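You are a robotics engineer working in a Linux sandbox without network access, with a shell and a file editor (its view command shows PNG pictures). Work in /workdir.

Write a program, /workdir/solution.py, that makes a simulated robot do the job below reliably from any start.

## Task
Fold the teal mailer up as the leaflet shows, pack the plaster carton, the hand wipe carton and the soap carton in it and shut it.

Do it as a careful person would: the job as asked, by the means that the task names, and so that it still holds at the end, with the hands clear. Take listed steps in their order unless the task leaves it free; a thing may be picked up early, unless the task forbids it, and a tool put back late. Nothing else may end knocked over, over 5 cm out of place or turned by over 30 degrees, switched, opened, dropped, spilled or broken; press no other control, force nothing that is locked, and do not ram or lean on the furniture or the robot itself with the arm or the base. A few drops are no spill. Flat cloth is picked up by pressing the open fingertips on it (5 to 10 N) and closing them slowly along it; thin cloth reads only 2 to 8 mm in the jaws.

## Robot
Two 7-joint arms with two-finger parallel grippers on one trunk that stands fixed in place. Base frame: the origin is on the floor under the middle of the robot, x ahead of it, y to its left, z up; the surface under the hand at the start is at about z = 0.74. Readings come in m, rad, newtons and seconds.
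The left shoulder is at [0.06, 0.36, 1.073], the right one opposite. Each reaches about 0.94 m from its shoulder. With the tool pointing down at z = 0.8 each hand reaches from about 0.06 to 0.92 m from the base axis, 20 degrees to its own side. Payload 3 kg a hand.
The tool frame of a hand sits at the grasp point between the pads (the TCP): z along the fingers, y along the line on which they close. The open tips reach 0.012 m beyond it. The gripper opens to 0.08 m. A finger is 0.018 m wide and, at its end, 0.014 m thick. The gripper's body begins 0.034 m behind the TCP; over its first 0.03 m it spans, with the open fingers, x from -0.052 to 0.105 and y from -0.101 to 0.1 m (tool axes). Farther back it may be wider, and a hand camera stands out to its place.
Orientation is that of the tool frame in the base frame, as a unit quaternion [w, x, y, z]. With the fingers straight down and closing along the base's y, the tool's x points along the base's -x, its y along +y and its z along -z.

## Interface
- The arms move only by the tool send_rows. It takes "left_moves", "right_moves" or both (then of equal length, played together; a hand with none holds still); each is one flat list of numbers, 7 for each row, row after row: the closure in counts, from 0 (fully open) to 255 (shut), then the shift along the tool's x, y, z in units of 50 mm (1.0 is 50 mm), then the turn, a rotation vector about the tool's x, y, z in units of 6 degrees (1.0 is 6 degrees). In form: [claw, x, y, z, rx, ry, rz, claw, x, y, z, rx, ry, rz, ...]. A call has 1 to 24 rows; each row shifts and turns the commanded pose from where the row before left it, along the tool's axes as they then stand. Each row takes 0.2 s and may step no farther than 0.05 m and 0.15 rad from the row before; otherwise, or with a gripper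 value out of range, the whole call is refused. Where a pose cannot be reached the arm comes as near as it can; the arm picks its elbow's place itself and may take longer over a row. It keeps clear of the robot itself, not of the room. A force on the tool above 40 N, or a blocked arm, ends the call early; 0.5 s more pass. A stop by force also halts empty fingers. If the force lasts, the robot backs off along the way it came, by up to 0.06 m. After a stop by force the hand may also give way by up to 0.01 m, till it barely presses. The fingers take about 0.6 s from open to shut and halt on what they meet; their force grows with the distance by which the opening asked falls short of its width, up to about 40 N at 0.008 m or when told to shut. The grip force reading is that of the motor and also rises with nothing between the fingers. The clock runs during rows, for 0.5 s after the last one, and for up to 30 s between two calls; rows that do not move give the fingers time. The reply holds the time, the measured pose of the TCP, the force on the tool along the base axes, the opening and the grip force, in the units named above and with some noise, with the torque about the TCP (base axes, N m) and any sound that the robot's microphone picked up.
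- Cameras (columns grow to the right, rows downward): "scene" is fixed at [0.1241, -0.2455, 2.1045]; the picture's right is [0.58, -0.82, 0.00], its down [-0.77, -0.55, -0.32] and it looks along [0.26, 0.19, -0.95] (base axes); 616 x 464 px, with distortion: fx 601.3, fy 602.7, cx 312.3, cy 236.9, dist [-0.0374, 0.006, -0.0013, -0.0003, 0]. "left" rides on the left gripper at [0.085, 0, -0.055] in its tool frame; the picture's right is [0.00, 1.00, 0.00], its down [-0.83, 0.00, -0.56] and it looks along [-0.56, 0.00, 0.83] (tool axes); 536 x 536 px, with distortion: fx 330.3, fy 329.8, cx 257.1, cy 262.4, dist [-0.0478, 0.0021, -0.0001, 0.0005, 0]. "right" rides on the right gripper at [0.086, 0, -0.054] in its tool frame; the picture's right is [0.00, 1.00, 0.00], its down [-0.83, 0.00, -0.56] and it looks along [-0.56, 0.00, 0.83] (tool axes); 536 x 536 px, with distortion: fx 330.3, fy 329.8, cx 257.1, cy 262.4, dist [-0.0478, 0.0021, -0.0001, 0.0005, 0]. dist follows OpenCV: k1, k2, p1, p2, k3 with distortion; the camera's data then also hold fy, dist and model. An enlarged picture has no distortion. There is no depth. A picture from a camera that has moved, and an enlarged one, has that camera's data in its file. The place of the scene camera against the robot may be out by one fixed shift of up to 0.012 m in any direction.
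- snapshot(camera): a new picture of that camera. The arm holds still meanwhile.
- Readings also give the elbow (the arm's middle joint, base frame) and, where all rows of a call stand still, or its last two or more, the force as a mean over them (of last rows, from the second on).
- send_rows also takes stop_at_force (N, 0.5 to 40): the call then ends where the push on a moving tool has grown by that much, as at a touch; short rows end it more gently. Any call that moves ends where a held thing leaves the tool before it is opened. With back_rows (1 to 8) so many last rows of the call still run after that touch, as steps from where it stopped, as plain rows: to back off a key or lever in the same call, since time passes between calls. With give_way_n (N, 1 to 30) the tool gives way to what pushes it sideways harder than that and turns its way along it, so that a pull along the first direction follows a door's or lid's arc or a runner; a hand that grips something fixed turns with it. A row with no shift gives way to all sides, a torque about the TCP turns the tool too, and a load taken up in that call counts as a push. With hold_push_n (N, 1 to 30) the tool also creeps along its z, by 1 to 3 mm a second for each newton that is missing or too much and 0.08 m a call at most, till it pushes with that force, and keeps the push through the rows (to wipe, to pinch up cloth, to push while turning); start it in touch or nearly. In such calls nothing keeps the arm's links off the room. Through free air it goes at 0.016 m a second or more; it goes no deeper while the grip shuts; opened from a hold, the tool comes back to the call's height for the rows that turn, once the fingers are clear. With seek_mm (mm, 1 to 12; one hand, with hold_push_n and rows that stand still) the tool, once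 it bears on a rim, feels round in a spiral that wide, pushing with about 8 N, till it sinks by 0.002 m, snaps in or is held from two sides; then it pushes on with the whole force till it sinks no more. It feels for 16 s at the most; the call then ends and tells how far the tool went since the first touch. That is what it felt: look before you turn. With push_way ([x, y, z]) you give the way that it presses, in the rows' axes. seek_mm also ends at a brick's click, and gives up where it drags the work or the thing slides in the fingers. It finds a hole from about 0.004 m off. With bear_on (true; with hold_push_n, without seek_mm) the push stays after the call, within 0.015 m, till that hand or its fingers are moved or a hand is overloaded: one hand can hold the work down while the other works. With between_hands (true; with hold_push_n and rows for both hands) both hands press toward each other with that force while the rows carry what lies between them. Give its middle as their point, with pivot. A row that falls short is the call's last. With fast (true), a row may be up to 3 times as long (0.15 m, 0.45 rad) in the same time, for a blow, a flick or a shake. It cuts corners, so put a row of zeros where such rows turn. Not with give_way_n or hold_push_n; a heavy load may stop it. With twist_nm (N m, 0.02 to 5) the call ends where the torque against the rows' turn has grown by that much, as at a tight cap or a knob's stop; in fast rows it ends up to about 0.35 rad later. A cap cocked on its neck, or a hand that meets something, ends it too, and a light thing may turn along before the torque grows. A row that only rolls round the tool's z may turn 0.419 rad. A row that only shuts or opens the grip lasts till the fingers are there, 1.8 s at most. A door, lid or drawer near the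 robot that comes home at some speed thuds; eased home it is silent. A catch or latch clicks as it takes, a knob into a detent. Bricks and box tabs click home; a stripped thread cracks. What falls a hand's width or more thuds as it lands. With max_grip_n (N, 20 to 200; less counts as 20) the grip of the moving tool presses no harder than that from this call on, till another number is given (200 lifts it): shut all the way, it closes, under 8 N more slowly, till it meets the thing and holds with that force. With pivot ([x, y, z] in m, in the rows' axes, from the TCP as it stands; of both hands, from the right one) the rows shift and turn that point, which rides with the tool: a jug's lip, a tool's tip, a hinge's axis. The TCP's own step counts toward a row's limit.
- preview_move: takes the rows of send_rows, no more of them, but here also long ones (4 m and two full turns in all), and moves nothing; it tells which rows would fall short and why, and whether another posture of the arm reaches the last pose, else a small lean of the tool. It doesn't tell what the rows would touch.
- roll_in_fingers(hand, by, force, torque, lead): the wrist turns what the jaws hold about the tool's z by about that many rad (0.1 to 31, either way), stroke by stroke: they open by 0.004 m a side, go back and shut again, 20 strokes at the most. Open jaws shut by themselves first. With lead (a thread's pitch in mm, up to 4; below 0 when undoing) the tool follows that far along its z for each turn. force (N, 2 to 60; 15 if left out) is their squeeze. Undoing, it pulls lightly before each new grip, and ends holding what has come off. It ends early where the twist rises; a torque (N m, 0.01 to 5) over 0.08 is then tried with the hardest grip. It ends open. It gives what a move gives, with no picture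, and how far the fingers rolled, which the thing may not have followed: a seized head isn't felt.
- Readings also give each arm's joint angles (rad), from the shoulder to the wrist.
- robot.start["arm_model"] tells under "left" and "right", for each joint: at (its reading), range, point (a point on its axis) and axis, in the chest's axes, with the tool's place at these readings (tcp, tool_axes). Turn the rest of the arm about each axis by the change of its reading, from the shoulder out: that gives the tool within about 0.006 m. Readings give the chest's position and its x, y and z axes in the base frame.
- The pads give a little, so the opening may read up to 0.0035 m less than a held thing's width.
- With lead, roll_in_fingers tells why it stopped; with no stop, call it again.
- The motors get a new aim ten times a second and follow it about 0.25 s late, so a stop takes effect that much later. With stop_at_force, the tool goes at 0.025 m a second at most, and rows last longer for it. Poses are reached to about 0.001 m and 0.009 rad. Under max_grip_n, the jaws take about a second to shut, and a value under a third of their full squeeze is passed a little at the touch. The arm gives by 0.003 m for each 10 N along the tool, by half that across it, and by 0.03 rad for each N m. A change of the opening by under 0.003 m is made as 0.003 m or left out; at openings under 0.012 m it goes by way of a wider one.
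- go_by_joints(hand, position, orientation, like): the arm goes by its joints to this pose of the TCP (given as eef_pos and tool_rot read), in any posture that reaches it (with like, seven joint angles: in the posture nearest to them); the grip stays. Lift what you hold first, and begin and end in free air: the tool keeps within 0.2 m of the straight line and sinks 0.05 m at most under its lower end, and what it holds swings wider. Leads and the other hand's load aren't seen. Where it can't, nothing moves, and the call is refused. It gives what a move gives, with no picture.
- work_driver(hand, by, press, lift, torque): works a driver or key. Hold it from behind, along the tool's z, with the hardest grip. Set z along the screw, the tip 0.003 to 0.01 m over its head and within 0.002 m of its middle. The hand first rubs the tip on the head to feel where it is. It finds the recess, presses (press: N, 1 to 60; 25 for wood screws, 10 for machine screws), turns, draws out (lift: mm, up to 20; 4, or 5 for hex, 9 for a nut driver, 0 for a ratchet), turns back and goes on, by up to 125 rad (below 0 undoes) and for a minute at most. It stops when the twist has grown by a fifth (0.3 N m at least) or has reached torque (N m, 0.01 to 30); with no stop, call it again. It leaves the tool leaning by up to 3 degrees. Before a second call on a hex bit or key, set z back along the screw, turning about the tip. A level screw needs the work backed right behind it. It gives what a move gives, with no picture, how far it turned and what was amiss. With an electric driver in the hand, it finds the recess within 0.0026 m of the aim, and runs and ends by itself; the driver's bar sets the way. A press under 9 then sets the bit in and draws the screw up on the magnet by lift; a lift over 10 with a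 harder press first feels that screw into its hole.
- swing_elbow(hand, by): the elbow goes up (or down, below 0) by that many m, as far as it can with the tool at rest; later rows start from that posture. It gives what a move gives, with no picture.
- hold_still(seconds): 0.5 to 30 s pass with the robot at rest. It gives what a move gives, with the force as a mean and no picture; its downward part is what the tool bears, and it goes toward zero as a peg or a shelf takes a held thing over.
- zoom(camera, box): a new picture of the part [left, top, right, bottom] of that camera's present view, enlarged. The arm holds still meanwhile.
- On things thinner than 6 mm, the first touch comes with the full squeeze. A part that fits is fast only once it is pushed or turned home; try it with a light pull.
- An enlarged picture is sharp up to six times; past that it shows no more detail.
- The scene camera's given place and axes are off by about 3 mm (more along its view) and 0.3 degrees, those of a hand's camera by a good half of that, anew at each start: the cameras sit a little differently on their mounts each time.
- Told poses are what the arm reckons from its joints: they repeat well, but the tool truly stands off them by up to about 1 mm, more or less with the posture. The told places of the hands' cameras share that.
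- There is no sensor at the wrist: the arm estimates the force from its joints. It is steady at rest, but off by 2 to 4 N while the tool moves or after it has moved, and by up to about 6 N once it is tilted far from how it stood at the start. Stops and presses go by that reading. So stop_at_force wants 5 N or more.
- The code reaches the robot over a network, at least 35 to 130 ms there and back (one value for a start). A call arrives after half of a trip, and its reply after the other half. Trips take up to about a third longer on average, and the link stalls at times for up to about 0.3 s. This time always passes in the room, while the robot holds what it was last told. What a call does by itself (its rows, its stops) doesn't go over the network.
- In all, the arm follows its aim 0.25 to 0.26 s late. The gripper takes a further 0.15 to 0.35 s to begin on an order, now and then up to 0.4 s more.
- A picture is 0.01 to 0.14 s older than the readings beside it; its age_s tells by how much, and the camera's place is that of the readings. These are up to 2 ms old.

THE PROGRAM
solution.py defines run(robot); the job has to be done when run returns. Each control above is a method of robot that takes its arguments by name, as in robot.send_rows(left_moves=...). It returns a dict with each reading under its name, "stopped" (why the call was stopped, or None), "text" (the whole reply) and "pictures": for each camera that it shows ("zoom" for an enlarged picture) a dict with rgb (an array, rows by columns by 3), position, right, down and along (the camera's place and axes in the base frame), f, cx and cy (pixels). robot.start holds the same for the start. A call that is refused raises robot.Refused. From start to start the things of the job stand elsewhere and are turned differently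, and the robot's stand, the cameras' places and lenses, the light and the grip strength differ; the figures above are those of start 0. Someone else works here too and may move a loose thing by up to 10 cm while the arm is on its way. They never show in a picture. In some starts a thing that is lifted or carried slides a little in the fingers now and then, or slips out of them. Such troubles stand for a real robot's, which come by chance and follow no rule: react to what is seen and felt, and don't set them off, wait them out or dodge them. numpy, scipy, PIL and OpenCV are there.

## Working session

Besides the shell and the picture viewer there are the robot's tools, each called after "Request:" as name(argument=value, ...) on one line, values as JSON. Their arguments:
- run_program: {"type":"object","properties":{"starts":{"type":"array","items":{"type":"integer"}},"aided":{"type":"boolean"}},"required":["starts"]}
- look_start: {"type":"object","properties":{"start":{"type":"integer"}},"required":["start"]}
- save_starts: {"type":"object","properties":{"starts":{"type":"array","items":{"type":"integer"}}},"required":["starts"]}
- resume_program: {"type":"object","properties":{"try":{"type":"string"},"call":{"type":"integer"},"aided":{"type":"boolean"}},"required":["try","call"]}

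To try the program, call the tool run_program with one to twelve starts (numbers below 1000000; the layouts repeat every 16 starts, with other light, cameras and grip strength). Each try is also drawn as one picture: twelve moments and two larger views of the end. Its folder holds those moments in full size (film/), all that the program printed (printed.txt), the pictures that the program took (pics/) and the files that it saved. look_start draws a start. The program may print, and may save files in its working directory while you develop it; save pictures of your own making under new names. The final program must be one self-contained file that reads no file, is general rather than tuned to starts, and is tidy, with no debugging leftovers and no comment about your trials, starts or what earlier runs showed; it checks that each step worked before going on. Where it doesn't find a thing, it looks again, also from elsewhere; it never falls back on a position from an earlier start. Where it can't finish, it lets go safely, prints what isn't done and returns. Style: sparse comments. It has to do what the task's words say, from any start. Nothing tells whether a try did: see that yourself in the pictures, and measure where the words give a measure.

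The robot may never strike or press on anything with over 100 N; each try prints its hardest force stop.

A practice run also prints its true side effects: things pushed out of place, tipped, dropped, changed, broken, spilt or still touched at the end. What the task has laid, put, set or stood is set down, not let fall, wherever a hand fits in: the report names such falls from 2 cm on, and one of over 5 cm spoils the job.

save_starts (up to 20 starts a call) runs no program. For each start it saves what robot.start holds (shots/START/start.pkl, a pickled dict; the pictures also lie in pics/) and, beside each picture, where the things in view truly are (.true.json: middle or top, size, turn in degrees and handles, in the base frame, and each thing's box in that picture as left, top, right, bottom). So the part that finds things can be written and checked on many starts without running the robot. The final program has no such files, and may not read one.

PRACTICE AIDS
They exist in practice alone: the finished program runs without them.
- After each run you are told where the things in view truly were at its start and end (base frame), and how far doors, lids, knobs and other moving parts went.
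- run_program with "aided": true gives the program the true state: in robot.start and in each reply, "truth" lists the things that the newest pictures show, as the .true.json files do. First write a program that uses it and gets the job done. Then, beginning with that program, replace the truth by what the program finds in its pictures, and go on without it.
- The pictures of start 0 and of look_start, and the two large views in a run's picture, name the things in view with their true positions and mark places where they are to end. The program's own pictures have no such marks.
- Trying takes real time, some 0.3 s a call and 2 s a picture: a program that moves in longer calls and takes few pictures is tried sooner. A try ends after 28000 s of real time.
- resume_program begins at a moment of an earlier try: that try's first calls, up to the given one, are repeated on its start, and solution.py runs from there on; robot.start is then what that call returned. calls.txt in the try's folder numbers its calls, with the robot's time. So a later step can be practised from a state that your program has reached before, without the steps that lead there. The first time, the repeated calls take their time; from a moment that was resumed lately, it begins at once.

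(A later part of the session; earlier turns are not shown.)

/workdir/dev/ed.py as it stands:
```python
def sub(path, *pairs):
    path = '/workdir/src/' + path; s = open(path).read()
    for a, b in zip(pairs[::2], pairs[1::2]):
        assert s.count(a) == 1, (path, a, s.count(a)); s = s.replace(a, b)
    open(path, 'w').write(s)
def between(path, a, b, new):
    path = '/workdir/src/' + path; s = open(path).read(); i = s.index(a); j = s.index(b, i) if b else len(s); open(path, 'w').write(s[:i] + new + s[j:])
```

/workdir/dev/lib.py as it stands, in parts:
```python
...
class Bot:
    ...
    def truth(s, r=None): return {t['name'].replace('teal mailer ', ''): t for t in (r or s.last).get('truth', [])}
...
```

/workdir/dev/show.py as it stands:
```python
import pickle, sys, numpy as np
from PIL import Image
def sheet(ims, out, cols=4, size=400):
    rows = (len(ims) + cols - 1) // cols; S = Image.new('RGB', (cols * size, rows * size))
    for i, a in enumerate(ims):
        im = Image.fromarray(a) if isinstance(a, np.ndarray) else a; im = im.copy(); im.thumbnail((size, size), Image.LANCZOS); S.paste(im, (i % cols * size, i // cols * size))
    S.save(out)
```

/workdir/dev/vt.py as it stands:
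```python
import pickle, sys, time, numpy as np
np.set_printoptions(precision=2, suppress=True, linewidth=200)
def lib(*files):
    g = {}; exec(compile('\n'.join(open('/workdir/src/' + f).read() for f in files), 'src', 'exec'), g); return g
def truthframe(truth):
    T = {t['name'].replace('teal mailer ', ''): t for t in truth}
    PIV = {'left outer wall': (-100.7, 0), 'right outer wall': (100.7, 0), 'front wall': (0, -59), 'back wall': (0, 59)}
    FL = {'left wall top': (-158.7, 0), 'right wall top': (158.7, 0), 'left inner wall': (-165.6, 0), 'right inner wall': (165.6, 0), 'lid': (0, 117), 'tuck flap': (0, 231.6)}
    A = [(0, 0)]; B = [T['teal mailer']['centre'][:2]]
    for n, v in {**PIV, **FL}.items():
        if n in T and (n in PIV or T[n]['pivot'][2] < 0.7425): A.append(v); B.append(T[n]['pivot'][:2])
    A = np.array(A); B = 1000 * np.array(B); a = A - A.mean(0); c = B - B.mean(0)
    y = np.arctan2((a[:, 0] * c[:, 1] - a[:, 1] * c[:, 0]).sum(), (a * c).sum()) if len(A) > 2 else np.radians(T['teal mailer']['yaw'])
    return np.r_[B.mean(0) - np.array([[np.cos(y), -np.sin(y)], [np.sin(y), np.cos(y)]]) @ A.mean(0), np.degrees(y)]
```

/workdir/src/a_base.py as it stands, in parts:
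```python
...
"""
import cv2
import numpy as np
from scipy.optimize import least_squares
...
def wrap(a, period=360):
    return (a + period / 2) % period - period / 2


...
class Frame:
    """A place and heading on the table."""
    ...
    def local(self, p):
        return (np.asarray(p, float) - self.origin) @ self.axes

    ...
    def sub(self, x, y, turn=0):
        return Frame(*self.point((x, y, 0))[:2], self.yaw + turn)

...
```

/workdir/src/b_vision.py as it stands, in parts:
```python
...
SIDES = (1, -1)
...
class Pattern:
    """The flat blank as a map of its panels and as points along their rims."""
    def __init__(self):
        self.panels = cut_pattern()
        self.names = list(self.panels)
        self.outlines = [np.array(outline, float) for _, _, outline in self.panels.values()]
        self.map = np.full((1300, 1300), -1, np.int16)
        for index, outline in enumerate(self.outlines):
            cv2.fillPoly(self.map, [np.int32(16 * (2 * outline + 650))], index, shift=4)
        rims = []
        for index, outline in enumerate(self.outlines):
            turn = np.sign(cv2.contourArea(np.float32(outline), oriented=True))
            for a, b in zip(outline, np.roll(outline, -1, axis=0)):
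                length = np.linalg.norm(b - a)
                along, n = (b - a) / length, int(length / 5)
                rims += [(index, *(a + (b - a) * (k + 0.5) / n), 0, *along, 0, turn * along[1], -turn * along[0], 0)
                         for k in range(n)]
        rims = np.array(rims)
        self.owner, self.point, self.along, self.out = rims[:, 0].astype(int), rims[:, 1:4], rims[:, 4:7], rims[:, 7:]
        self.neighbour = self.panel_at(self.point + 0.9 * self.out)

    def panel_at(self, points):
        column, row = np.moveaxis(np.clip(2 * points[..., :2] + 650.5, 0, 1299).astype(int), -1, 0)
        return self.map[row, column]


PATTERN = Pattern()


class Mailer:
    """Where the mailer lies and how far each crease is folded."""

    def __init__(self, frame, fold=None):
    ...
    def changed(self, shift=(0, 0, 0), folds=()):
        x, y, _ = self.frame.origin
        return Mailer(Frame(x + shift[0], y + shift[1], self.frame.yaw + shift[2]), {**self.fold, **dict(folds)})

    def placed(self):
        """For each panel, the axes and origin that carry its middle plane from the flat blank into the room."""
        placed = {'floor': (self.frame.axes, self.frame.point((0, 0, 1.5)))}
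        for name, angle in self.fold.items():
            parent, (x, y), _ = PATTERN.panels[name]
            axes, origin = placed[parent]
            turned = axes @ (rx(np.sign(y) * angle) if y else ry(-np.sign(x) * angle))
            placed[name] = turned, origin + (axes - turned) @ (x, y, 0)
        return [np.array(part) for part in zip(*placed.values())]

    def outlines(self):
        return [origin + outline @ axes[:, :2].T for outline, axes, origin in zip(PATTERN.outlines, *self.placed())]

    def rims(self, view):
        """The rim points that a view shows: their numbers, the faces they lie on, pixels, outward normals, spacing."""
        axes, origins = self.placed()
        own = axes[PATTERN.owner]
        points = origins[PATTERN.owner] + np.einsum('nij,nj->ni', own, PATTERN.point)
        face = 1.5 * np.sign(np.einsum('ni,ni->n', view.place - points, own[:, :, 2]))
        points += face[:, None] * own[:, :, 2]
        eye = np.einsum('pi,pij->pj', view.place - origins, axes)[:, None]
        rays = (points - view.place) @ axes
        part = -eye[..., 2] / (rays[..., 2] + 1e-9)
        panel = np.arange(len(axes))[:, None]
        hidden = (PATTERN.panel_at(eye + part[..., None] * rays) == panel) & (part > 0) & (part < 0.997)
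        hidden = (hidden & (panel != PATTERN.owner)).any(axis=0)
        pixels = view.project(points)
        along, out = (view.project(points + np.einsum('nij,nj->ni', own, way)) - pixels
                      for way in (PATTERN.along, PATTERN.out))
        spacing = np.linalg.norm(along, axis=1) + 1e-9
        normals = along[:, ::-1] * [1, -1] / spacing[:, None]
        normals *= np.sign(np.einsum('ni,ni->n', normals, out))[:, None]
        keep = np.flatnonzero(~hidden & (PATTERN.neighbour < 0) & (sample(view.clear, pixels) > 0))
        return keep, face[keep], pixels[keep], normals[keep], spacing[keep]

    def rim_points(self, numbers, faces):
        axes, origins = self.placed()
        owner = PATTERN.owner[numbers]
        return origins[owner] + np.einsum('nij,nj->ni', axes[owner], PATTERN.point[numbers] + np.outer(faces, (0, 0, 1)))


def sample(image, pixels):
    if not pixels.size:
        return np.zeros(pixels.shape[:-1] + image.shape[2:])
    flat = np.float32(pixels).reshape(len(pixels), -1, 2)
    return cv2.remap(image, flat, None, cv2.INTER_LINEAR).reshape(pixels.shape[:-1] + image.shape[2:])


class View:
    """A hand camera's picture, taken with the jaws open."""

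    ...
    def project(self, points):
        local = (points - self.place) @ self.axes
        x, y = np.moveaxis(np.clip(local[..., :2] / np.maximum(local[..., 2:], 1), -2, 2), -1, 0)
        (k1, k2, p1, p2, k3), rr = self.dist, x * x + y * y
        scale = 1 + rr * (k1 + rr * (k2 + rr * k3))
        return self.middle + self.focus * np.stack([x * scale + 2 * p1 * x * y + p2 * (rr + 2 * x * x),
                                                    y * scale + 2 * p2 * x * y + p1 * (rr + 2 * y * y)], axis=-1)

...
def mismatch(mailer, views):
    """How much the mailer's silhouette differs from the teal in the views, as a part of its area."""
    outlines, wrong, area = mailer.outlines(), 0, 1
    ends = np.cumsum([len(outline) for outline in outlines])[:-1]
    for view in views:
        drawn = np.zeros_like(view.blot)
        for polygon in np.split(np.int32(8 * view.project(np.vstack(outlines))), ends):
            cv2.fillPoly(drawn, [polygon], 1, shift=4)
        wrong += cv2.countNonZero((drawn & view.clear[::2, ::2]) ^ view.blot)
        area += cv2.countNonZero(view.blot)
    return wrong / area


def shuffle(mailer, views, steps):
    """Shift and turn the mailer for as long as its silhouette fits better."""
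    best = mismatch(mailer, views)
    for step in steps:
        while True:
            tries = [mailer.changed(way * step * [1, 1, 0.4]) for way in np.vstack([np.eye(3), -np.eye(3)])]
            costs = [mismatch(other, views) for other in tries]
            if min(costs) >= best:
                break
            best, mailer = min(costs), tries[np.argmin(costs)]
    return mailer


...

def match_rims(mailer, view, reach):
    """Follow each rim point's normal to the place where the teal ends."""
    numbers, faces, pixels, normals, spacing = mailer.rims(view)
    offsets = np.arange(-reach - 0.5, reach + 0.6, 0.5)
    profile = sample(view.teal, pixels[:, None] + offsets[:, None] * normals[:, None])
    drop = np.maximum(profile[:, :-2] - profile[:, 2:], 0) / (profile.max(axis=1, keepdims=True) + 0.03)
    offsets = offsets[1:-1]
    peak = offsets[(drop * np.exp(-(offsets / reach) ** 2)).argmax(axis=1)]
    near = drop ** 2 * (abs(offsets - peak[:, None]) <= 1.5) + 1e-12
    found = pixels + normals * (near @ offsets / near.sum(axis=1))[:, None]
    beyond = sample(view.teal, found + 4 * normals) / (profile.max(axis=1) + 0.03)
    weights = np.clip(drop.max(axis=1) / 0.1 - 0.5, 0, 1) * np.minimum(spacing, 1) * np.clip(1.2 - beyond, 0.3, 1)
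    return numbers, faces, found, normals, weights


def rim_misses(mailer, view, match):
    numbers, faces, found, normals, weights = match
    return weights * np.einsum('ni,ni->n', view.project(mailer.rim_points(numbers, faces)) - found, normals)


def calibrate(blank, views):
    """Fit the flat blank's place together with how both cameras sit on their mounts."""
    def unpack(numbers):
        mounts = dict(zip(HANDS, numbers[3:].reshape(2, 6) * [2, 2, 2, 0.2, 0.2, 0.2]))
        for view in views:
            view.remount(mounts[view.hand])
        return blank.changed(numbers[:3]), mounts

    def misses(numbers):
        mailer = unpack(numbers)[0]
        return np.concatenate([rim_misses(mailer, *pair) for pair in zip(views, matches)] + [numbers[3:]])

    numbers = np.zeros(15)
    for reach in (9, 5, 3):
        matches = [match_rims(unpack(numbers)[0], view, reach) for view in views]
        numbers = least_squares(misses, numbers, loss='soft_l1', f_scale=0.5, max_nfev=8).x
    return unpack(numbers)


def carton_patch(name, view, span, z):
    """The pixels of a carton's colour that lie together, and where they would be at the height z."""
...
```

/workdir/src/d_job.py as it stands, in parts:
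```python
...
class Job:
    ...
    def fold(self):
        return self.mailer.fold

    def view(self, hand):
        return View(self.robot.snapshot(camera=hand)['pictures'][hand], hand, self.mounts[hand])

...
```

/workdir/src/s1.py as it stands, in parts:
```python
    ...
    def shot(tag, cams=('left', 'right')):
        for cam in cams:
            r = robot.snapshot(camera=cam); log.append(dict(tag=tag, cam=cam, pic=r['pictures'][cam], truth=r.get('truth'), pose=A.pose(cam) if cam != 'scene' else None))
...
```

```bash
cd /workdir && cat runs/076_start13/looks.txt; cut -c1-230 runs/076_start13/moves.txt | sed -n 14,60p
```

```text
look@334 t567 (532 -75 -89.4) L=-5 T=49 rw=92
look@354 t612 (531 -75 -89.4) L=-4 T=48 lw=92
look@365 t631 (509 -31 -20.4) L=-7 T=49
look@372 t643 (497 -65 -19.1) L=21 T=49
look@388 t680 (496 -68 -18.6) L=91 T=89
347 t601 leave_front:1011 l[-191   48  125] e1.1 F[0 1 1] o45 r[ 25 -60  42] e1.3 F[ 0 -1 -2] o36  M[ 0 -1] -0 t0
348 t603 leave_front:1012 l[-191   48  125] e0.9 F[1 2 2] o45 r[  25 -100  152] e1.3 F[ 0  1 -2] o36  M[ 0 -1] 0 t0
349 t604 views:696 l[-192   48  270] e0.6 F[-1  1  1] o45 r[ 25 -99 271] e1.8 F[ 0 -1 -2] o36  M[ 0 -1] 0 t0
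350 t610 views:696 l[-143  -12  330] e1.3 F[ 1  1 -1] o80 r[130 -24 330] e0.5 F[ 0 -1 -1] o80  M[ 0 -1] 0 t0
351 t611 views:696 l[-138  -16  334] e0.4 F[ 0 -1  0] o80 r[138 -19 335] e0.7 F[-1 -1 -2] o80  M[ 0 -1] 0 t0
352 t612 elbows_out:213 l[-138  -16  334] e0.4 F[-1  1  0] o80 r[138 -19 335] e0.6 F[-1 -1 -2] o80  M[ 0 -1] 0 t0
355 t615 hold_front:1003 l[-23 -94 112] e1.7 F[ 0 -1  1] o36 r[400 -85 300] e0.6 F[ 0 -1 -1] o0  M[0 0] 0 t0
356 t617 hold_front:1005 l[-24 -62  42] e1.3 F[-1  0  1] o36  M[0 0] -0 t0
357 t618 hold_front:1006 l[-24 -62  42] e1.4 F[0 0 0] o2  M[ 0 -2] -0 t0
358 t619 hold_front:1007 l[-23 -61  42] e3.4 F[0 0 5] o2  M[ 0 -2] -0 t0
359 t623 carry:1016 l[  2 -65  43] e1.8 F[-1 -1  0] o2  M[-45 -22] 69 t0
360 t625 leave_front:1011 l[-25 -60  43] e1.8 F[ 0  0 -1] o36  M[ 0 -1] -0 t1
361 t626 leave_front:1012 l[ -25 -100  153] e2.3 F[-1  0  1] o36 L=-7 M[ 0 -1] -0 t0
362 t628 views:696 l[-24 -99 271] e1.1 F[1 0 0] o36 r[  96 -439  300] e0.5 F[ 0  0 -2] o0  M[ 0 -1] -0 t0
363 t631 views:696 l[-72 125 334] e0.3 F[0 0 1] o80 r[  23 -135  335] e1.6 F[ 1  0 -2] o80  M[ 0 -1] -0 t0
366 t634 tip_lid:1155 l[ 13 114 161] e1.1 F[ 0 -1  2] o0 r[  83 -397  300] e1.5 F[ 0  0 -2] o0  M[0 0] 0 t0
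367 t638 tip_lid:1156 l[ 13 -12 118] e1.6 F[2 1 5] o0 L=47 M[  0 -28] 1 t0
368 t640 tip_lid:1157 l[ 13  57 165] e1.6 F[1 0 0] o0 L=21 M[  1 -36] 1 t0
369 t641 views:696 l[ 13  58 271] e1.1 F[ 2 -1  0] o0 r[  83 -397  300] e1.5 F[ 0  0 -2] o0  M[  1 -36] 1 t0
370 t643 views:696 l[-71 121 324] e0.5 F[0 0 0] o80 r[  26 -139  324] e1.3 F[ 0  0 -1] o80  M[  1 -36] 1 t0
373 t646 shut_lid:1167 l[ 13  99 137] e1.2 F[1 0 0] o0 r[  86 -395  299] e1.9 F[ 0  1 -1] o0  M[0 0] -0 t0
374 t647 shut_lid:1168 l[12 84 34] e1.6 F[1 1 1] o0  M[0 0] 0 t0
375 t648 shut_lid:1169 l[13 75 34] e1.3 F[1 3 1] o0  M[0 0] 0 t0
376 t652 shut_lid:1171 l[12 75 34] e1.4 F[0 0 1] o0 r[ -1   9 232] e2.0 F[ 0 -1 -2] o42  M[0 0] -0 t0
377 t657 shut_lid:1175 l[12 75 34] e1.1 F[0 2 1] o0 r[  0 -31 127] e3.3 F[ 0 -4  2] o42 T=104 L=49 M[0 1] 0 t0
378 t660 shut_lid:1175 l[12 75 34] e1.4 F[0 1 1] o0 r[ -1 -42  90] e2.4 F[1 0 0] o42 L=68 M[0 1] 0 t0
379 t660 shut_lid:1177 l[12 75 34] e1.2 F[0 0 2] o0 r[ -1 -42  88] e2.9 F[ 0 -1  1] o42 L=70 M[0 1] 1 t0
380 t663 shut_lid:1178 l[12 75 34] e1.3 F[0 0 1] o0 r[  0 -55  80] e2.0 F[1 1 1] o73  M[0 0] 1 t0
381 t664 shut_lid:1179 l[12 75 34] e1.3 F[1 0 1] o0 r[ -1 -66  66] e2.4 F[0 1 0] o72 T=94 L=85 M[ 0 -3] 1 t0
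382 t666 shut_lid:1180 l[13 75 34] e1.3 F[1 0 1] o0 r[ -1 -66  58] e2.5 F[-1  0  1] o72 T=89 L=91 M[ 0 -3] 1 t0
383 t671 shut_lid:1181 l[12 75 34] e1.3 F[1 0 1] o0 r[ -1 -66  57] e2.5 F[0 0 1] o72  M[ 0 -3] 1 t0
384 t674 shut_lid:1182 l[12 93 46] e1.6 F[ 1 -1  1] o0 r[ -1 -76 108] e3.2 F[ 1  0 -2] o72  M[ 0 -3] 1 t0
385 t676 views:696 l[ 13  94 269] e0.8 F[ 1 -2  1] o0 r[  0 -75 269] e1.7 F[ 0 -1 -2] o72  M[ 0 -3] 0 t0
386 t680 views:696 l[-69 122 288] e0.6 F[1 1 1] o80 r[  21 -140  287] e2.2 F[-1  0 -1] o80  M[ 0 -3] 0 t0
```

View /workdir/runs/076_start13/film.png

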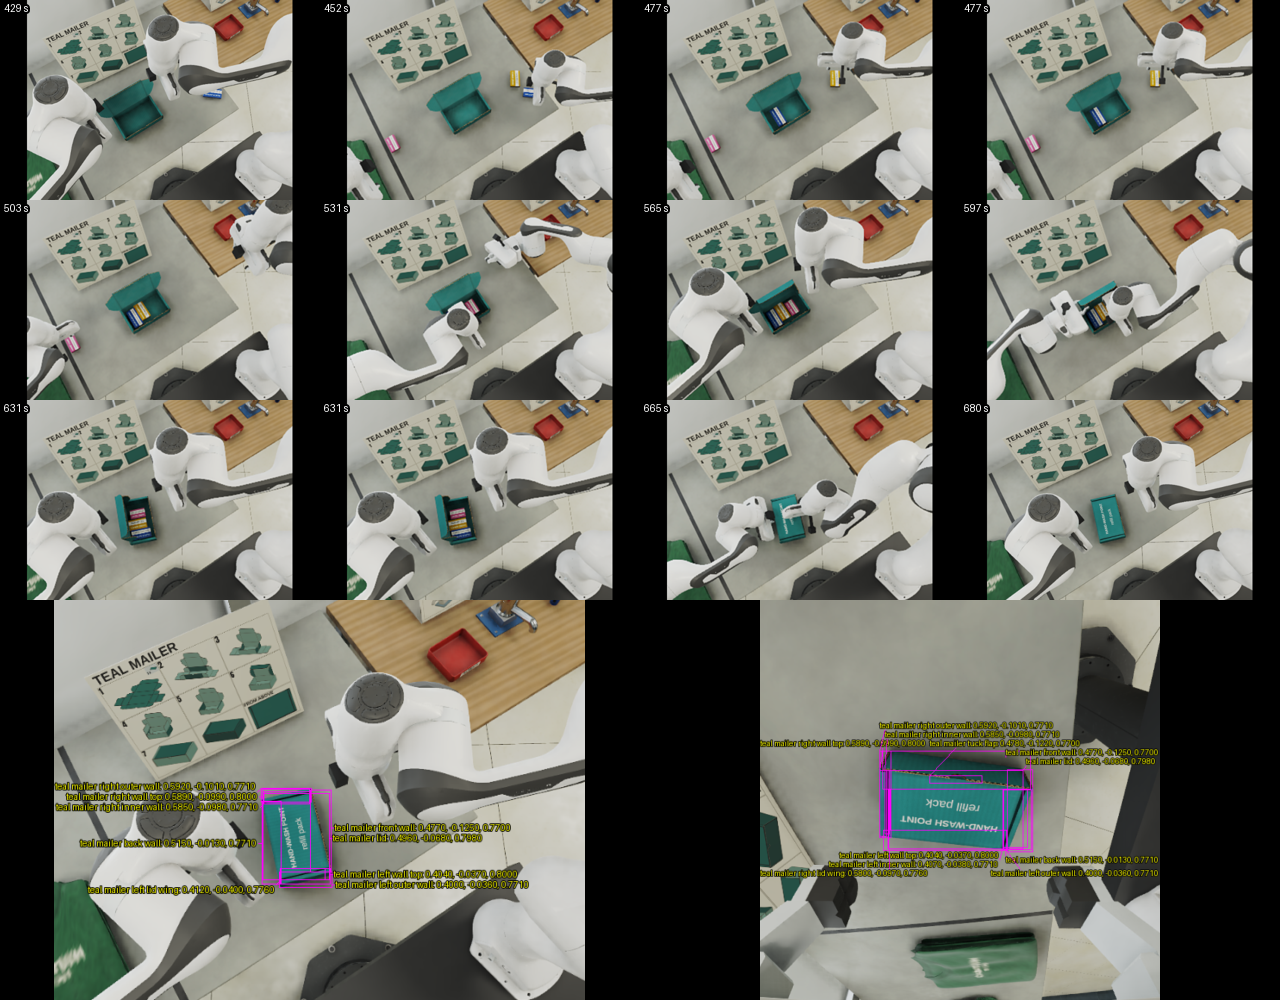

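```bash
cd /workdir; cat > dev/lk.py <<'E'
import sys, os; sys.path.insert(0, '/workdir/dev')
from vt import *
from show import sheet
G = lib('a_base.py', 'b_vision.py', 'c_poses.py'); globals().update(G)
def short(n): return n[0].upper() if isinstance(n, str) else 'lr'[n[1] > 0] + ''.join(w[0] for w in n[0].split())
_c = {}
def load(run):
    if run not in _c:
        d = [x for x in os.listdir('/workdir/runs') if x.startswith(run.split('_')[0]) and (('_' not in run) or x.endswith('start' + run.split('_')[1]))][0]
        _c[run] = pickle.load(open('/workdir/runs/%s/log.pkl' % d, 'rb'))
    return _c[run]
def case(run, n, zero=False):
    L = load(run); l = [l for l in L['looks'] if l['shots'][-1] == n][0]
    shots = [s for s in L['shots'] if s['n'] in l['shots']]
    views = [View(s['pic'], s['cam'], np.array(l['mounts'][s['cam']]) * (not zero)) for s in shots]
    return l, shots, views, Mailer(Frame(*l['prior'][:3]), l['prior'][3]), l['true'] and Mailer(Frame(*l['true'][:3]), l['true'][3])
def crop(shot, view, m, overlays=(), size=440, im=None):
    px = view.project(np.vstack(m.outlines())); c = (px.min(0) + px.max(0)) / 2; r = (px.max(0) - px.min(0)).max() / 2 + 12; k = size / 2 / r
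    im = shot['pic']['rgb'] if im is None else im
    im = cv2.warpAffine(im, np.array([[k, 0, size / 2 - k * c[0]], [0, k, size / 2 - k * c[1]]]), (size, size), flags=cv2.INTER_CUBIC)
    for o, col in zip(overlays, ((255, 0, 0), (255, 255, 0))):
        for p in o.rims(view)[2]: cv2.circle(im, tuple(np.int32(16 * (k * (p - c) + size / 2))), 16, col, -1, cv2.LINE_AA, 4)
    return im
if __name__ == '__main__':
    ims = []
    for a in sys.argv[1:]:
        run, n = a.split('@'); l, shots, views, prior, true = case(run, int(n))
        ims += [crop(s, v, true, size=380) for s, v in zip(shots, views)]
    sheet(ims, '/workdir/tmp/lk.png', 4, 380)
E
python3 dev/lk.py 071_13@69 071_13@84 071_13@97 071_13@111 071_13@124 071_13@152 071_13@185 074@208
```

```text
(no output)
```

View /workdir/tmp/lk.png

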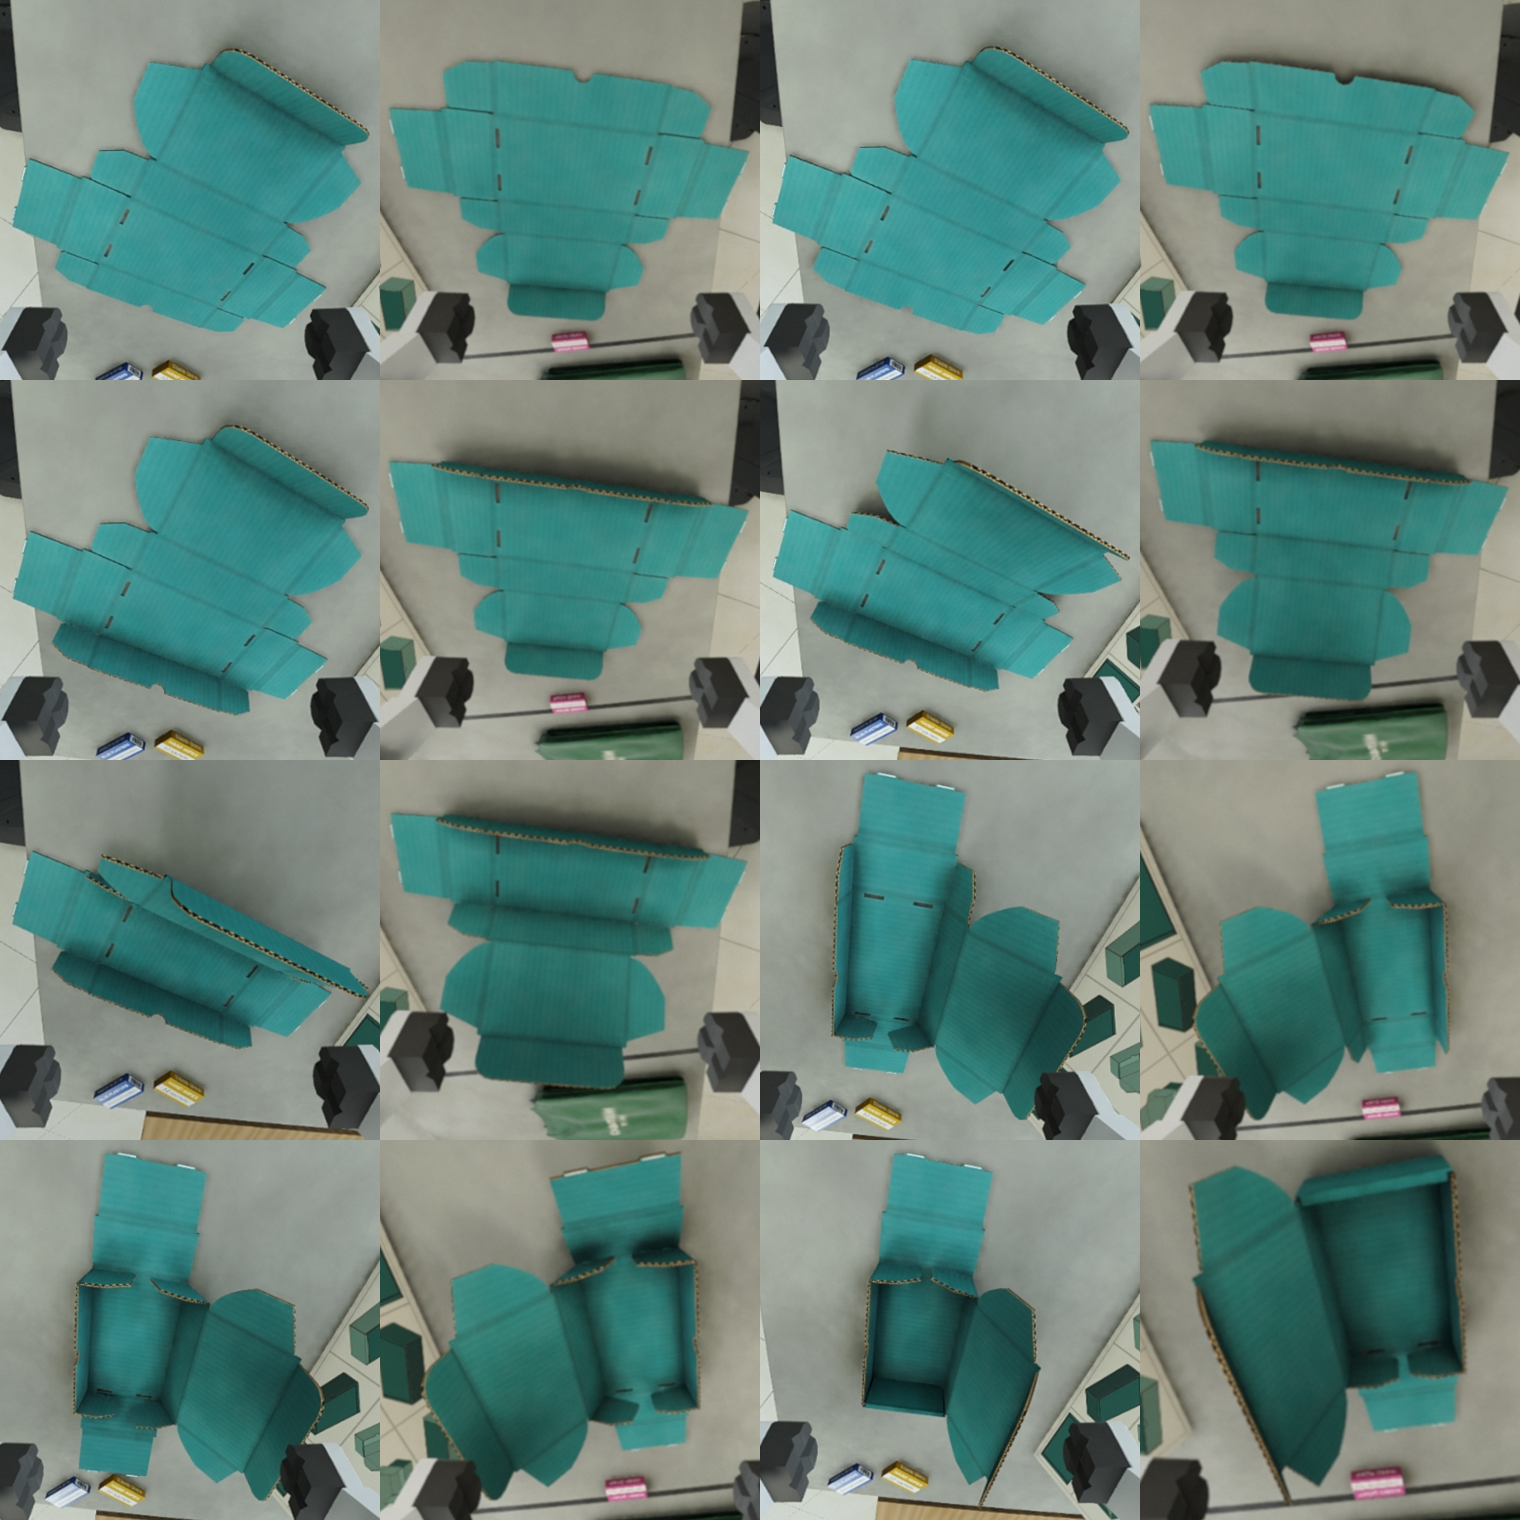

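```bash
cd /workdir && python3 - <<'E'
import sys; sys.path.insert(0,'dev')
from ed import *
between('b_vision.py', "    def outlines(self):", "def sample(", '''    def outlines(self):
        return [origin + outline @ axes[:, :2].T for outline, axes, origin in zip(PATTERN.outlines, *self.placed)]

    def silhouette(self, view):
        drawn = np.zeros_like(view.blot)
        for polygon in np.split(np.int32(8 * view.project(np.vstack(self.outlines()))), PATTERN.ends):
            cv2.fillPoly(drawn, [polygon], 1, shift=4)
        return drawn

    def carry(self, panels, points):
        """Where points of the flat blank are now."""
        axes, origins = self.placed
        return origins[panels] + np.einsum('nij,nj->ni', axes[panels], points)

    def rims(self, view, drawn):
        """Where the teal should end in a view: panels, points in the flat blank, pixels, outward normals, spacing."""
        axes, origins = self.placed
        eye = np.einsum('pi,pij->pj', view.place - origins, axes)
        sight = eye[PATTERN.owner] - PATTERN.point
        sight /= np.linalg.norm(sight, axis=1, keepdims=True)
        face = np.sign(sight[:, 2:]) * [0, 0, 1]
        tangent = np.cross(sight, PATTERN.along)
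        tangent *= np.sign(np.einsum('ni,ni->n', tangent, PATTERN.out))[:, None]
        points = PATTERN.point + 1.5 * np.where(PATTERN.cut[:, None], face, tangent)
        pixels, along, out = (view.project(self.carry(PATTERN.owner, points + way)) for way in (0, PATTERN.along, PATTERN.out))
        spacing = np.linalg.norm(along - pixels, axis=1) + 1e-9
        normals = (along - pixels)[:, ::-1] * [1, -1] / spacing[:, None]
        normals *= np.sign(np.einsum('ni,ni->n', normals, out - pixels))[:, None]
        outside = sample(drawn, pixels / 2 + 2 * normals) == 0
        flutes = PATTERN.cut & (np.einsum('ni,ni->n', sight, PATTERN.out) > 0.4)
        keep = np.flatnonzero((outside | flutes) & (sample(view.clear, pixels) > 0))
        rays = (self.carry(PATTERN.owner[keep], points[keep] + 3 * PATTERN.out[keep]) - view.place) @ axes
        part = -eye[:, 2:] / (rays[..., 2] + 1e-9)
        panel = np.arange(len(axes))[:, None]
        hidden = (PATTERN.panel_at(eye[:, None] + part[..., None] * rays) == panel) & (part > 0) & (part < 1)
        keep = keep[~(hidden & (panel != PATTERN.owner[keep])).any(axis=0)]
        return PATTERN.owner[keep], points[keep], pixels[keep], normals[keep], np.minimum(spacing[keep], 1)


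''')
sub('b_vision.py', "    def placed(self):", "    @cached_property\n    def placed(self):",
"        self.neighbour = self.panel_at(self.point + 0.9 * self.out)\n", "        self.cut = self.panel_at(self.point + 0.9 * self.out) < 0\n",
"        self.map = np.full(", "        self.ends = np.cumsum([len(outline) for outline in self.outlines])[:-1]\n        self.map = np.full(")
sub('a_base.py', "import cv2\n", "from functools import cached_property\n\nimport cv2\n")
between('b_vision.py', "    outlines, wrong, area = mailer", "def shuffle", '''    wrong = sum(cv2.countNonZero((mailer.silhouette(view) & view.clear[::2, ::2]) ^ view.blot) for view in views)
    return wrong / (1 + sum(cv2.countNonZero(view.blot) for view in views))


''')
between('b_vision.py', "def match_rims", "def calibrate", '''def match_rims(mailer, view, reach):
    """Follow each rim point's normal to the place where the teal ends."""
    panels, points, pixels, normals, spacing = mailer.rims(view, mailer.silhouette(view))
    offsets = np.arange(-reach - 0.5, reach + 0.6, 0.5)
    profile = sample(view.teal, pixels[:, None] + offsets[:, None] * normals[:, None])
    drop = np.maximum(profile[:, :-2] - profile[:, 2:], 0) / (profile.max(axis=1, keepdims=True) + 0.03)
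    offsets = offsets[1:-1]
    peak = offsets[(drop * np.exp(-(offsets / reach) ** 2)).argmax(axis=1)]
    near = drop ** 2 * (abs(offsets - peak[:, None]) <= 1.5) + 1e-12
    found = pixels + normals * (near @ offsets / near.sum(axis=1))[:, None]
    beyond = sample(view.teal, found + 4 * normals) / (profile.max(axis=1) + 0.03)
    weights = np.clip(drop.max(axis=1) / 0.1 - 0.5, 0, 1) * spacing * np.clip(1.2 - beyond, 0.3, 1)
    return panels, points, found, normals, weights


def rim_misses(mailer, view, match):
    panels, points, found, normals, weights = match
    return weights * np.einsum('ni,ni->n', view.project(mailer.carry(panels, points)) - found, normals)


def evidence(mailer, views):
    """How much rim is expected in the views, how much of it is there, and how many pixels have the wrong colour."""
    expected = there = wrong = 0
    for view in views:
        drawn = mailer.silhouette(view)
        _, _, pixels, normals, spacing = mailer.rims(view, drawn)
        inner, outer = (sample(view.teal, pixels + way * normals) for way in (-2, 2))
        expected += spacing.sum()
        there += spacing @ np.clip(2 * (inner - outer) / (inner + 0.02), 0, 1)
        wrong += cv2.countNonZero((drawn & view.clear[::2, ::2]) ^ view.blot)
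    return expected, there, wrong


def refine(mailer, views, reaches):
    """Adjust the place and all creases a little, so that the rims lie on the edges that are seen."""
    def unpack(numbers):
        return mailer.changed(numbers[:3], zip(mailer.fold, np.add(list(mailer.fold.values()), 3 * numbers[3:])))

    def misses(numbers):
        other = unpack(numbers)
        return np.concatenate([rim_misses(other, *pair) for pair in zip(views, matches)] + [0.1 * numbers[:3], numbers[3:]])

    numbers = np.zeros(3 + len(mailer.fold))
    for reach in reaches:
        matches = [match_rims(unpack(numbers), view, reach) for view in views]
        numbers = least_squares(misses, numbers, loss='soft_l1', f_scale=0.7, max_nfev=5).x
    return unpack(numbers)


def locate(expected, views):
    """The mailer as the views show it, starting from what is expected; None if nothing fits."""
    def cost(other):
        rim, there, wrong = evidence(other, views)
        return 0.2 * wrong + 0.4 * rim - there + 0.05 * sum(abs(other.fold[name] - expected.fold[name]) for name in other.fold)

    def swung(name, by, child):
        return mailer.changed(folds={name: mailer.fold[name] + by, **({child: mailer.fold[child] - by} if child else {})})

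    mailer = expected
    for steps in ((16, 8, 4, 2), (4, 2)):
        mailer = shuffle(mailer, views, steps)
        for name, child in SWINGS:
            tries = [swung(name, by, child) for by in (0, *SWEEP, *-SWEEP)]
            mailer = min((other for other in tries if other.possible()), key=cost, default=mailer)
        mailer = refine(mailer, views, (5, 3))
    rim, there, _ = evidence(mailer, views)
    mailer.quality = there / (rim + 1), mismatch(mailer, views)
    return mailer


''')
sub('b_vision.py', "PATTERN = Pattern()\n", """PATTERN = Pattern()
SWEEP = np.array([2, 4, 7, 10, *range(14, 110, 4)])
# Each crease is tried alone, and with the next panel keeping its slope.
SWINGS = [(name, None) for name in PATTERN.names[1:]] + [('back', 'lid'), ('lid', 'tuck')] + [
    pair for s in SIDES for pair in ((('outer', s), ('top', s)), (('top', s), ('inner', s)))]
""", "    def silhouette(self, view):", """    def possible(self):
        return all(-45 < angle < 125 for angle in self.fold.values()) and np.vstack(self.outlines())[:, 2].min() > -6

    def silhouette(self, view):""")
E
sed -i 's/for p in o.rims(view)\[2\]/for p in o.rims(view, o.silhouette(view))[2]/' dev/lk.py
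cat > dev/ev.py <<'E'
"""ev.py RUN.. [next|prev] [zero]: locate against truth."""
import sys; sys.path.insert(0, '/workdir/dev')
from lk import *
from multiprocessing import Pool
cv2.setNumThreads(1)
def one(a):
    run, n, mode, zero = a; l, shots, views, prior, true = case(run, n, zero); LL = load(run)['looks']; k = [x['shots'][-1] for x in LL].index(n)
    if true is None: return None
    if mode == 'next':
        if k + 1 >= len(LL): return None
        prior = Mailer(true.frame, LL[k + 1]['prior'][3])
    if mode == 'prev':
        if k == 0 or not LL[k - 1]['true']: return None
        prior = Mailer(prior.frame, LL[k - 1]['true'][3])
    t0 = time.time(); m = locate(prior, views); dt = time.time() - t0
    if m is None: return '%s@%d LOST' % (run, n), None
    d = true.frame.local(m.frame.origin)[:2]; dy = wrap(m.frame.yaw - true.frame.yaw); seen = l['true'][4]
    err = {k: m.fold[k] - true.fold[k] for k in m.fold}
    return '%s@%d %.0fs q%s tilt%d e%s %.1f ' % (run, n, dt, np.array(getattr(m, 'quality', 0)), l['true'][5], d.round(1), dy) + ' '.join('%s%s%.0f%+.0f' % (short(k), '=' if k in seen else '?', true.fold[k], e) for k, e in err.items() if abs(e) > THR), (*d, dy)
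THR = 3.5
if __name__ == '__main__':
    A = sys.argv[1:]; mode = ([a for a in A if a in ('next', 'prev')] + [''])[0]; jobs = []
    for a in A:
        if a[0].isdigit():
            run, _, r = a.partition('@'); lo, _, hi = r.partition('-')
            jobs += [(run, l['shots'][-1], mode, 'zero' in A) for l in load(run)['looks'] if int(lo or 0) <= l['shots'][-1] <= int(hi or lo or 9999)]
    with Pool(2) as p: R = [r for r in p.map(one, jobs, 1) if r]
    for s, e in R:
        if 'quiet' not in A or e is None or max(map(abs, e[:2])) > 2.2 or abs(e[2]) > 0.8 or '=' in s: print(s)
    E = np.array([e for _, e in R if e is not None]); print(len(R), 'mean', E.mean(0), 'rms', np.sqrt((E ** 2).mean(0)), 'max', abs(E).max(0))
E
export OMP_NUM_THREADS=1 OPENBLAS_NUM_THREADS=1; time python3 dev/ev.py 071_13@0-240 074@200-243 075@250-331 076@340-400
```

```text
071_13@41 7s q[0.93 0.02] tilt0 e[ 1.3 -0.4] 0.1 lt=-0-9 li?0+7
071_13@50 6s q[0.92 0.02] tilt0 e[ 1.4 -0.1] 0.2 lt=-0+12 li?0-11
071_13@69 5s q[0.92 0.03] tilt0 e[1.1 0.2] 0.2 
071_13@84 8s q[0.92 0.03] tilt0 e[ 0.9 -0.1] 0.2 rt?0+10 ri?0-8 lt=-0+22 li?0-21
071_13@97 6s q[0.95 0.05] tilt0 e[1.2 0.3] 0.3 rt?0+18 ri?0-15 lt=-0-25 li?0+24
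071_13@111 9s q[0.98 0.07] tilt0 e[1.4 0. ] 0.1 lt?-0+13 li?0-11
071_13@124 7s q[0.97 0.1 ] tilt0 e[1.4 0.8] 0.1 rt?0-22 ri?0+24
071_13@135 7s q[0.98 0.09] tilt0 e[0.8 0.8] 0.1 rt?0-21 ri?0+27 lt=-0-4 li?0+5
071_13@152 8s q[0.96 0.09] tilt0 e[0.8 0.6] 0.4 B?73-6 ri?0-10
071_13@170 9s q[0.93 0.1 ] tilt0 e[0.2 0.7] 0.4 
071_13@185 7s q[0.93 0.1 ] tilt0 e[0.2 0.4] 0.3 B?73-7 rt=2+6 lt?-0+29 li?0-30
071_13@235 6s q[0.4  0.25] tilt55 e[ 1.1 -8.4] 0.8 F=83+19 B=67-36 L?-24-25 T?36+30 rfe=86-10 rbe=80-23 rw?0-10 ro=49+14 rt=43-39 ri=69-58 lfe=84-87 lbe=81+16 lw=10-12 lo?0+20 lt?-0-11 li=1-9
071_13@239 3s q[0.28 0.37] tilt55 e[ 0.1 29.5] 5.9 F=83-4 B?67-63 L?-24+15 T?36+89 rbe=80-45 rw?0-6 ro=49+39 rt=43+5 ri=69+18 lfe=84-75 lbe=81+8 lw?10+102 lt=1-10 li=1-5
074@208 5s q[0.88 0.12] tilt0 e[-0.1  0.6] 0.5 rfe=90-5 rbe=90-5 rt=89-37 ri=91+9 lt?-0-26 li?0+30
074@223 9s q[0.9  0.13] tilt0 e[-0.1  0.7] 0.3 F?88+4 rfe=90-5 rbe=90-6 rt=88-26 ri=91+33 lt=2+28 li=1-25
074@243 4s q[0.83 0.12] tilt0 e[ 0.1 -1.8] -0.1 F?88+13 L=-23+5 T=49+80 rbe=90-7 rt=88-35 ri=91+42 lbe?90-8 lt=89-43
075@257 4s q[0.84 0.16] tilt0 e[ 0.4 -1.5] 0.1 F?88+13 L=-24+5 T=49+78 rbe?90+12 rt=88-35 ri=91+42 lbe=90-7 lt=89-34 li=90+42
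075@275 5s q[0.85 0.25] tilt0 e[ 0.3 -1.6] -0.0 F?88+13 L=-24+5 T=49+81 rbe?90+12 rt=88-35 ri=91+42 lbe=90+12 lt=89-35 li=90+43
075@294 9s q[0.89 0.37] tilt0 e[-0.1 -1.2] 0.1 F?88+5 rfe=90-5 rbe?90-7 rt=88-17 ri=91+25 lfe=90-5 lbe?90+13 lt=89-22 li=90+30
075@312 5s q[0.85 0.45] tilt0 e[ 0.  -1.1] 0.1 F?88+13 L=-23+6 T=49+81 rbe=90+13 rt=88-34 ri=91+40 lbe?90+12 lt=89-35 li=90+42
075@331 6s q[0.62 0.73] tilt0 e[  0.7 -12.5] 0.5 F?88+14 B?88+4 L=-5-11 T=49+8 rbe=90+13 rw=92-55 rt=88-28 ri=92+36 lbe?90-5 lt=89-34 li?90+41
076@354 10s q[0.87 0.58] tilt0 e[-0.   1.1] 0.2 F?88+9 rbe?90+13 rt=88-31 ri=92+39 lfe=90-4 lbe?90+13 lt=89-31 li=90+39
076@365 11s q[0.94 0.28] tilt0 e[0.6 0.5] 0.2 rfe?90-10 rbe?90-12 rt=87-72 lbe=90-4 lt=89-67 li=90-6
076@372 7s q[0.92 0.33] tilt0 e[0.3 0.4] 0.2 rfe?90-12 rbe?90-12 rt=87-66 lw=92+4 lt=89-66 li?90+13
076@388 7s q[0.93 0.15] tilt0 e[0.8 0.1] 0.2 rfe?90-14 rw=92-31 rt=87-51 ri=92-18 lbe=90-4 lw=92-16 lt=89-66
25 mean [0.59 0.31 0.46] rms [0.78 6.67 1.22] max [ 1.42 29.45  5.91]
real	1m31.499s
user	2m52.136s
sys	0m0.770s
```

```bash
cd /workdir && cat > dev/ov.py <<'E'
import sys; sys.path.insert(0, '/workdir/dev')
from lk import *
ims = []
for a in sys.argv[1:]:
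    if '@' not in a: continue
    run, n = a.split('@'); l, shots, views, prior, true = case(run, int(n)); m = [locate(prior, views)] if 'fit' in sys.argv else []
    ims += [crop(s, v, true, [true] + m, size=500) for s, v in zip(shots, views)]
    if 'mask' in sys.argv:
        for s, v in zip(shots, views):
            d = true.silhouette(v); ims.append(cv2.resize(np.dstack([d * 200, v.blot * 200, v.blot * 200]), (500, 500)))
sheet(ims, '/workdir/tmp/ov.png', 4 if 'mask' in sys.argv else 2, 500 if 'mask' not in sys.argv else 400)
E
python3 dev/ov.py 074@243 075@331 076@388 mask
```

```text
(no output)
```

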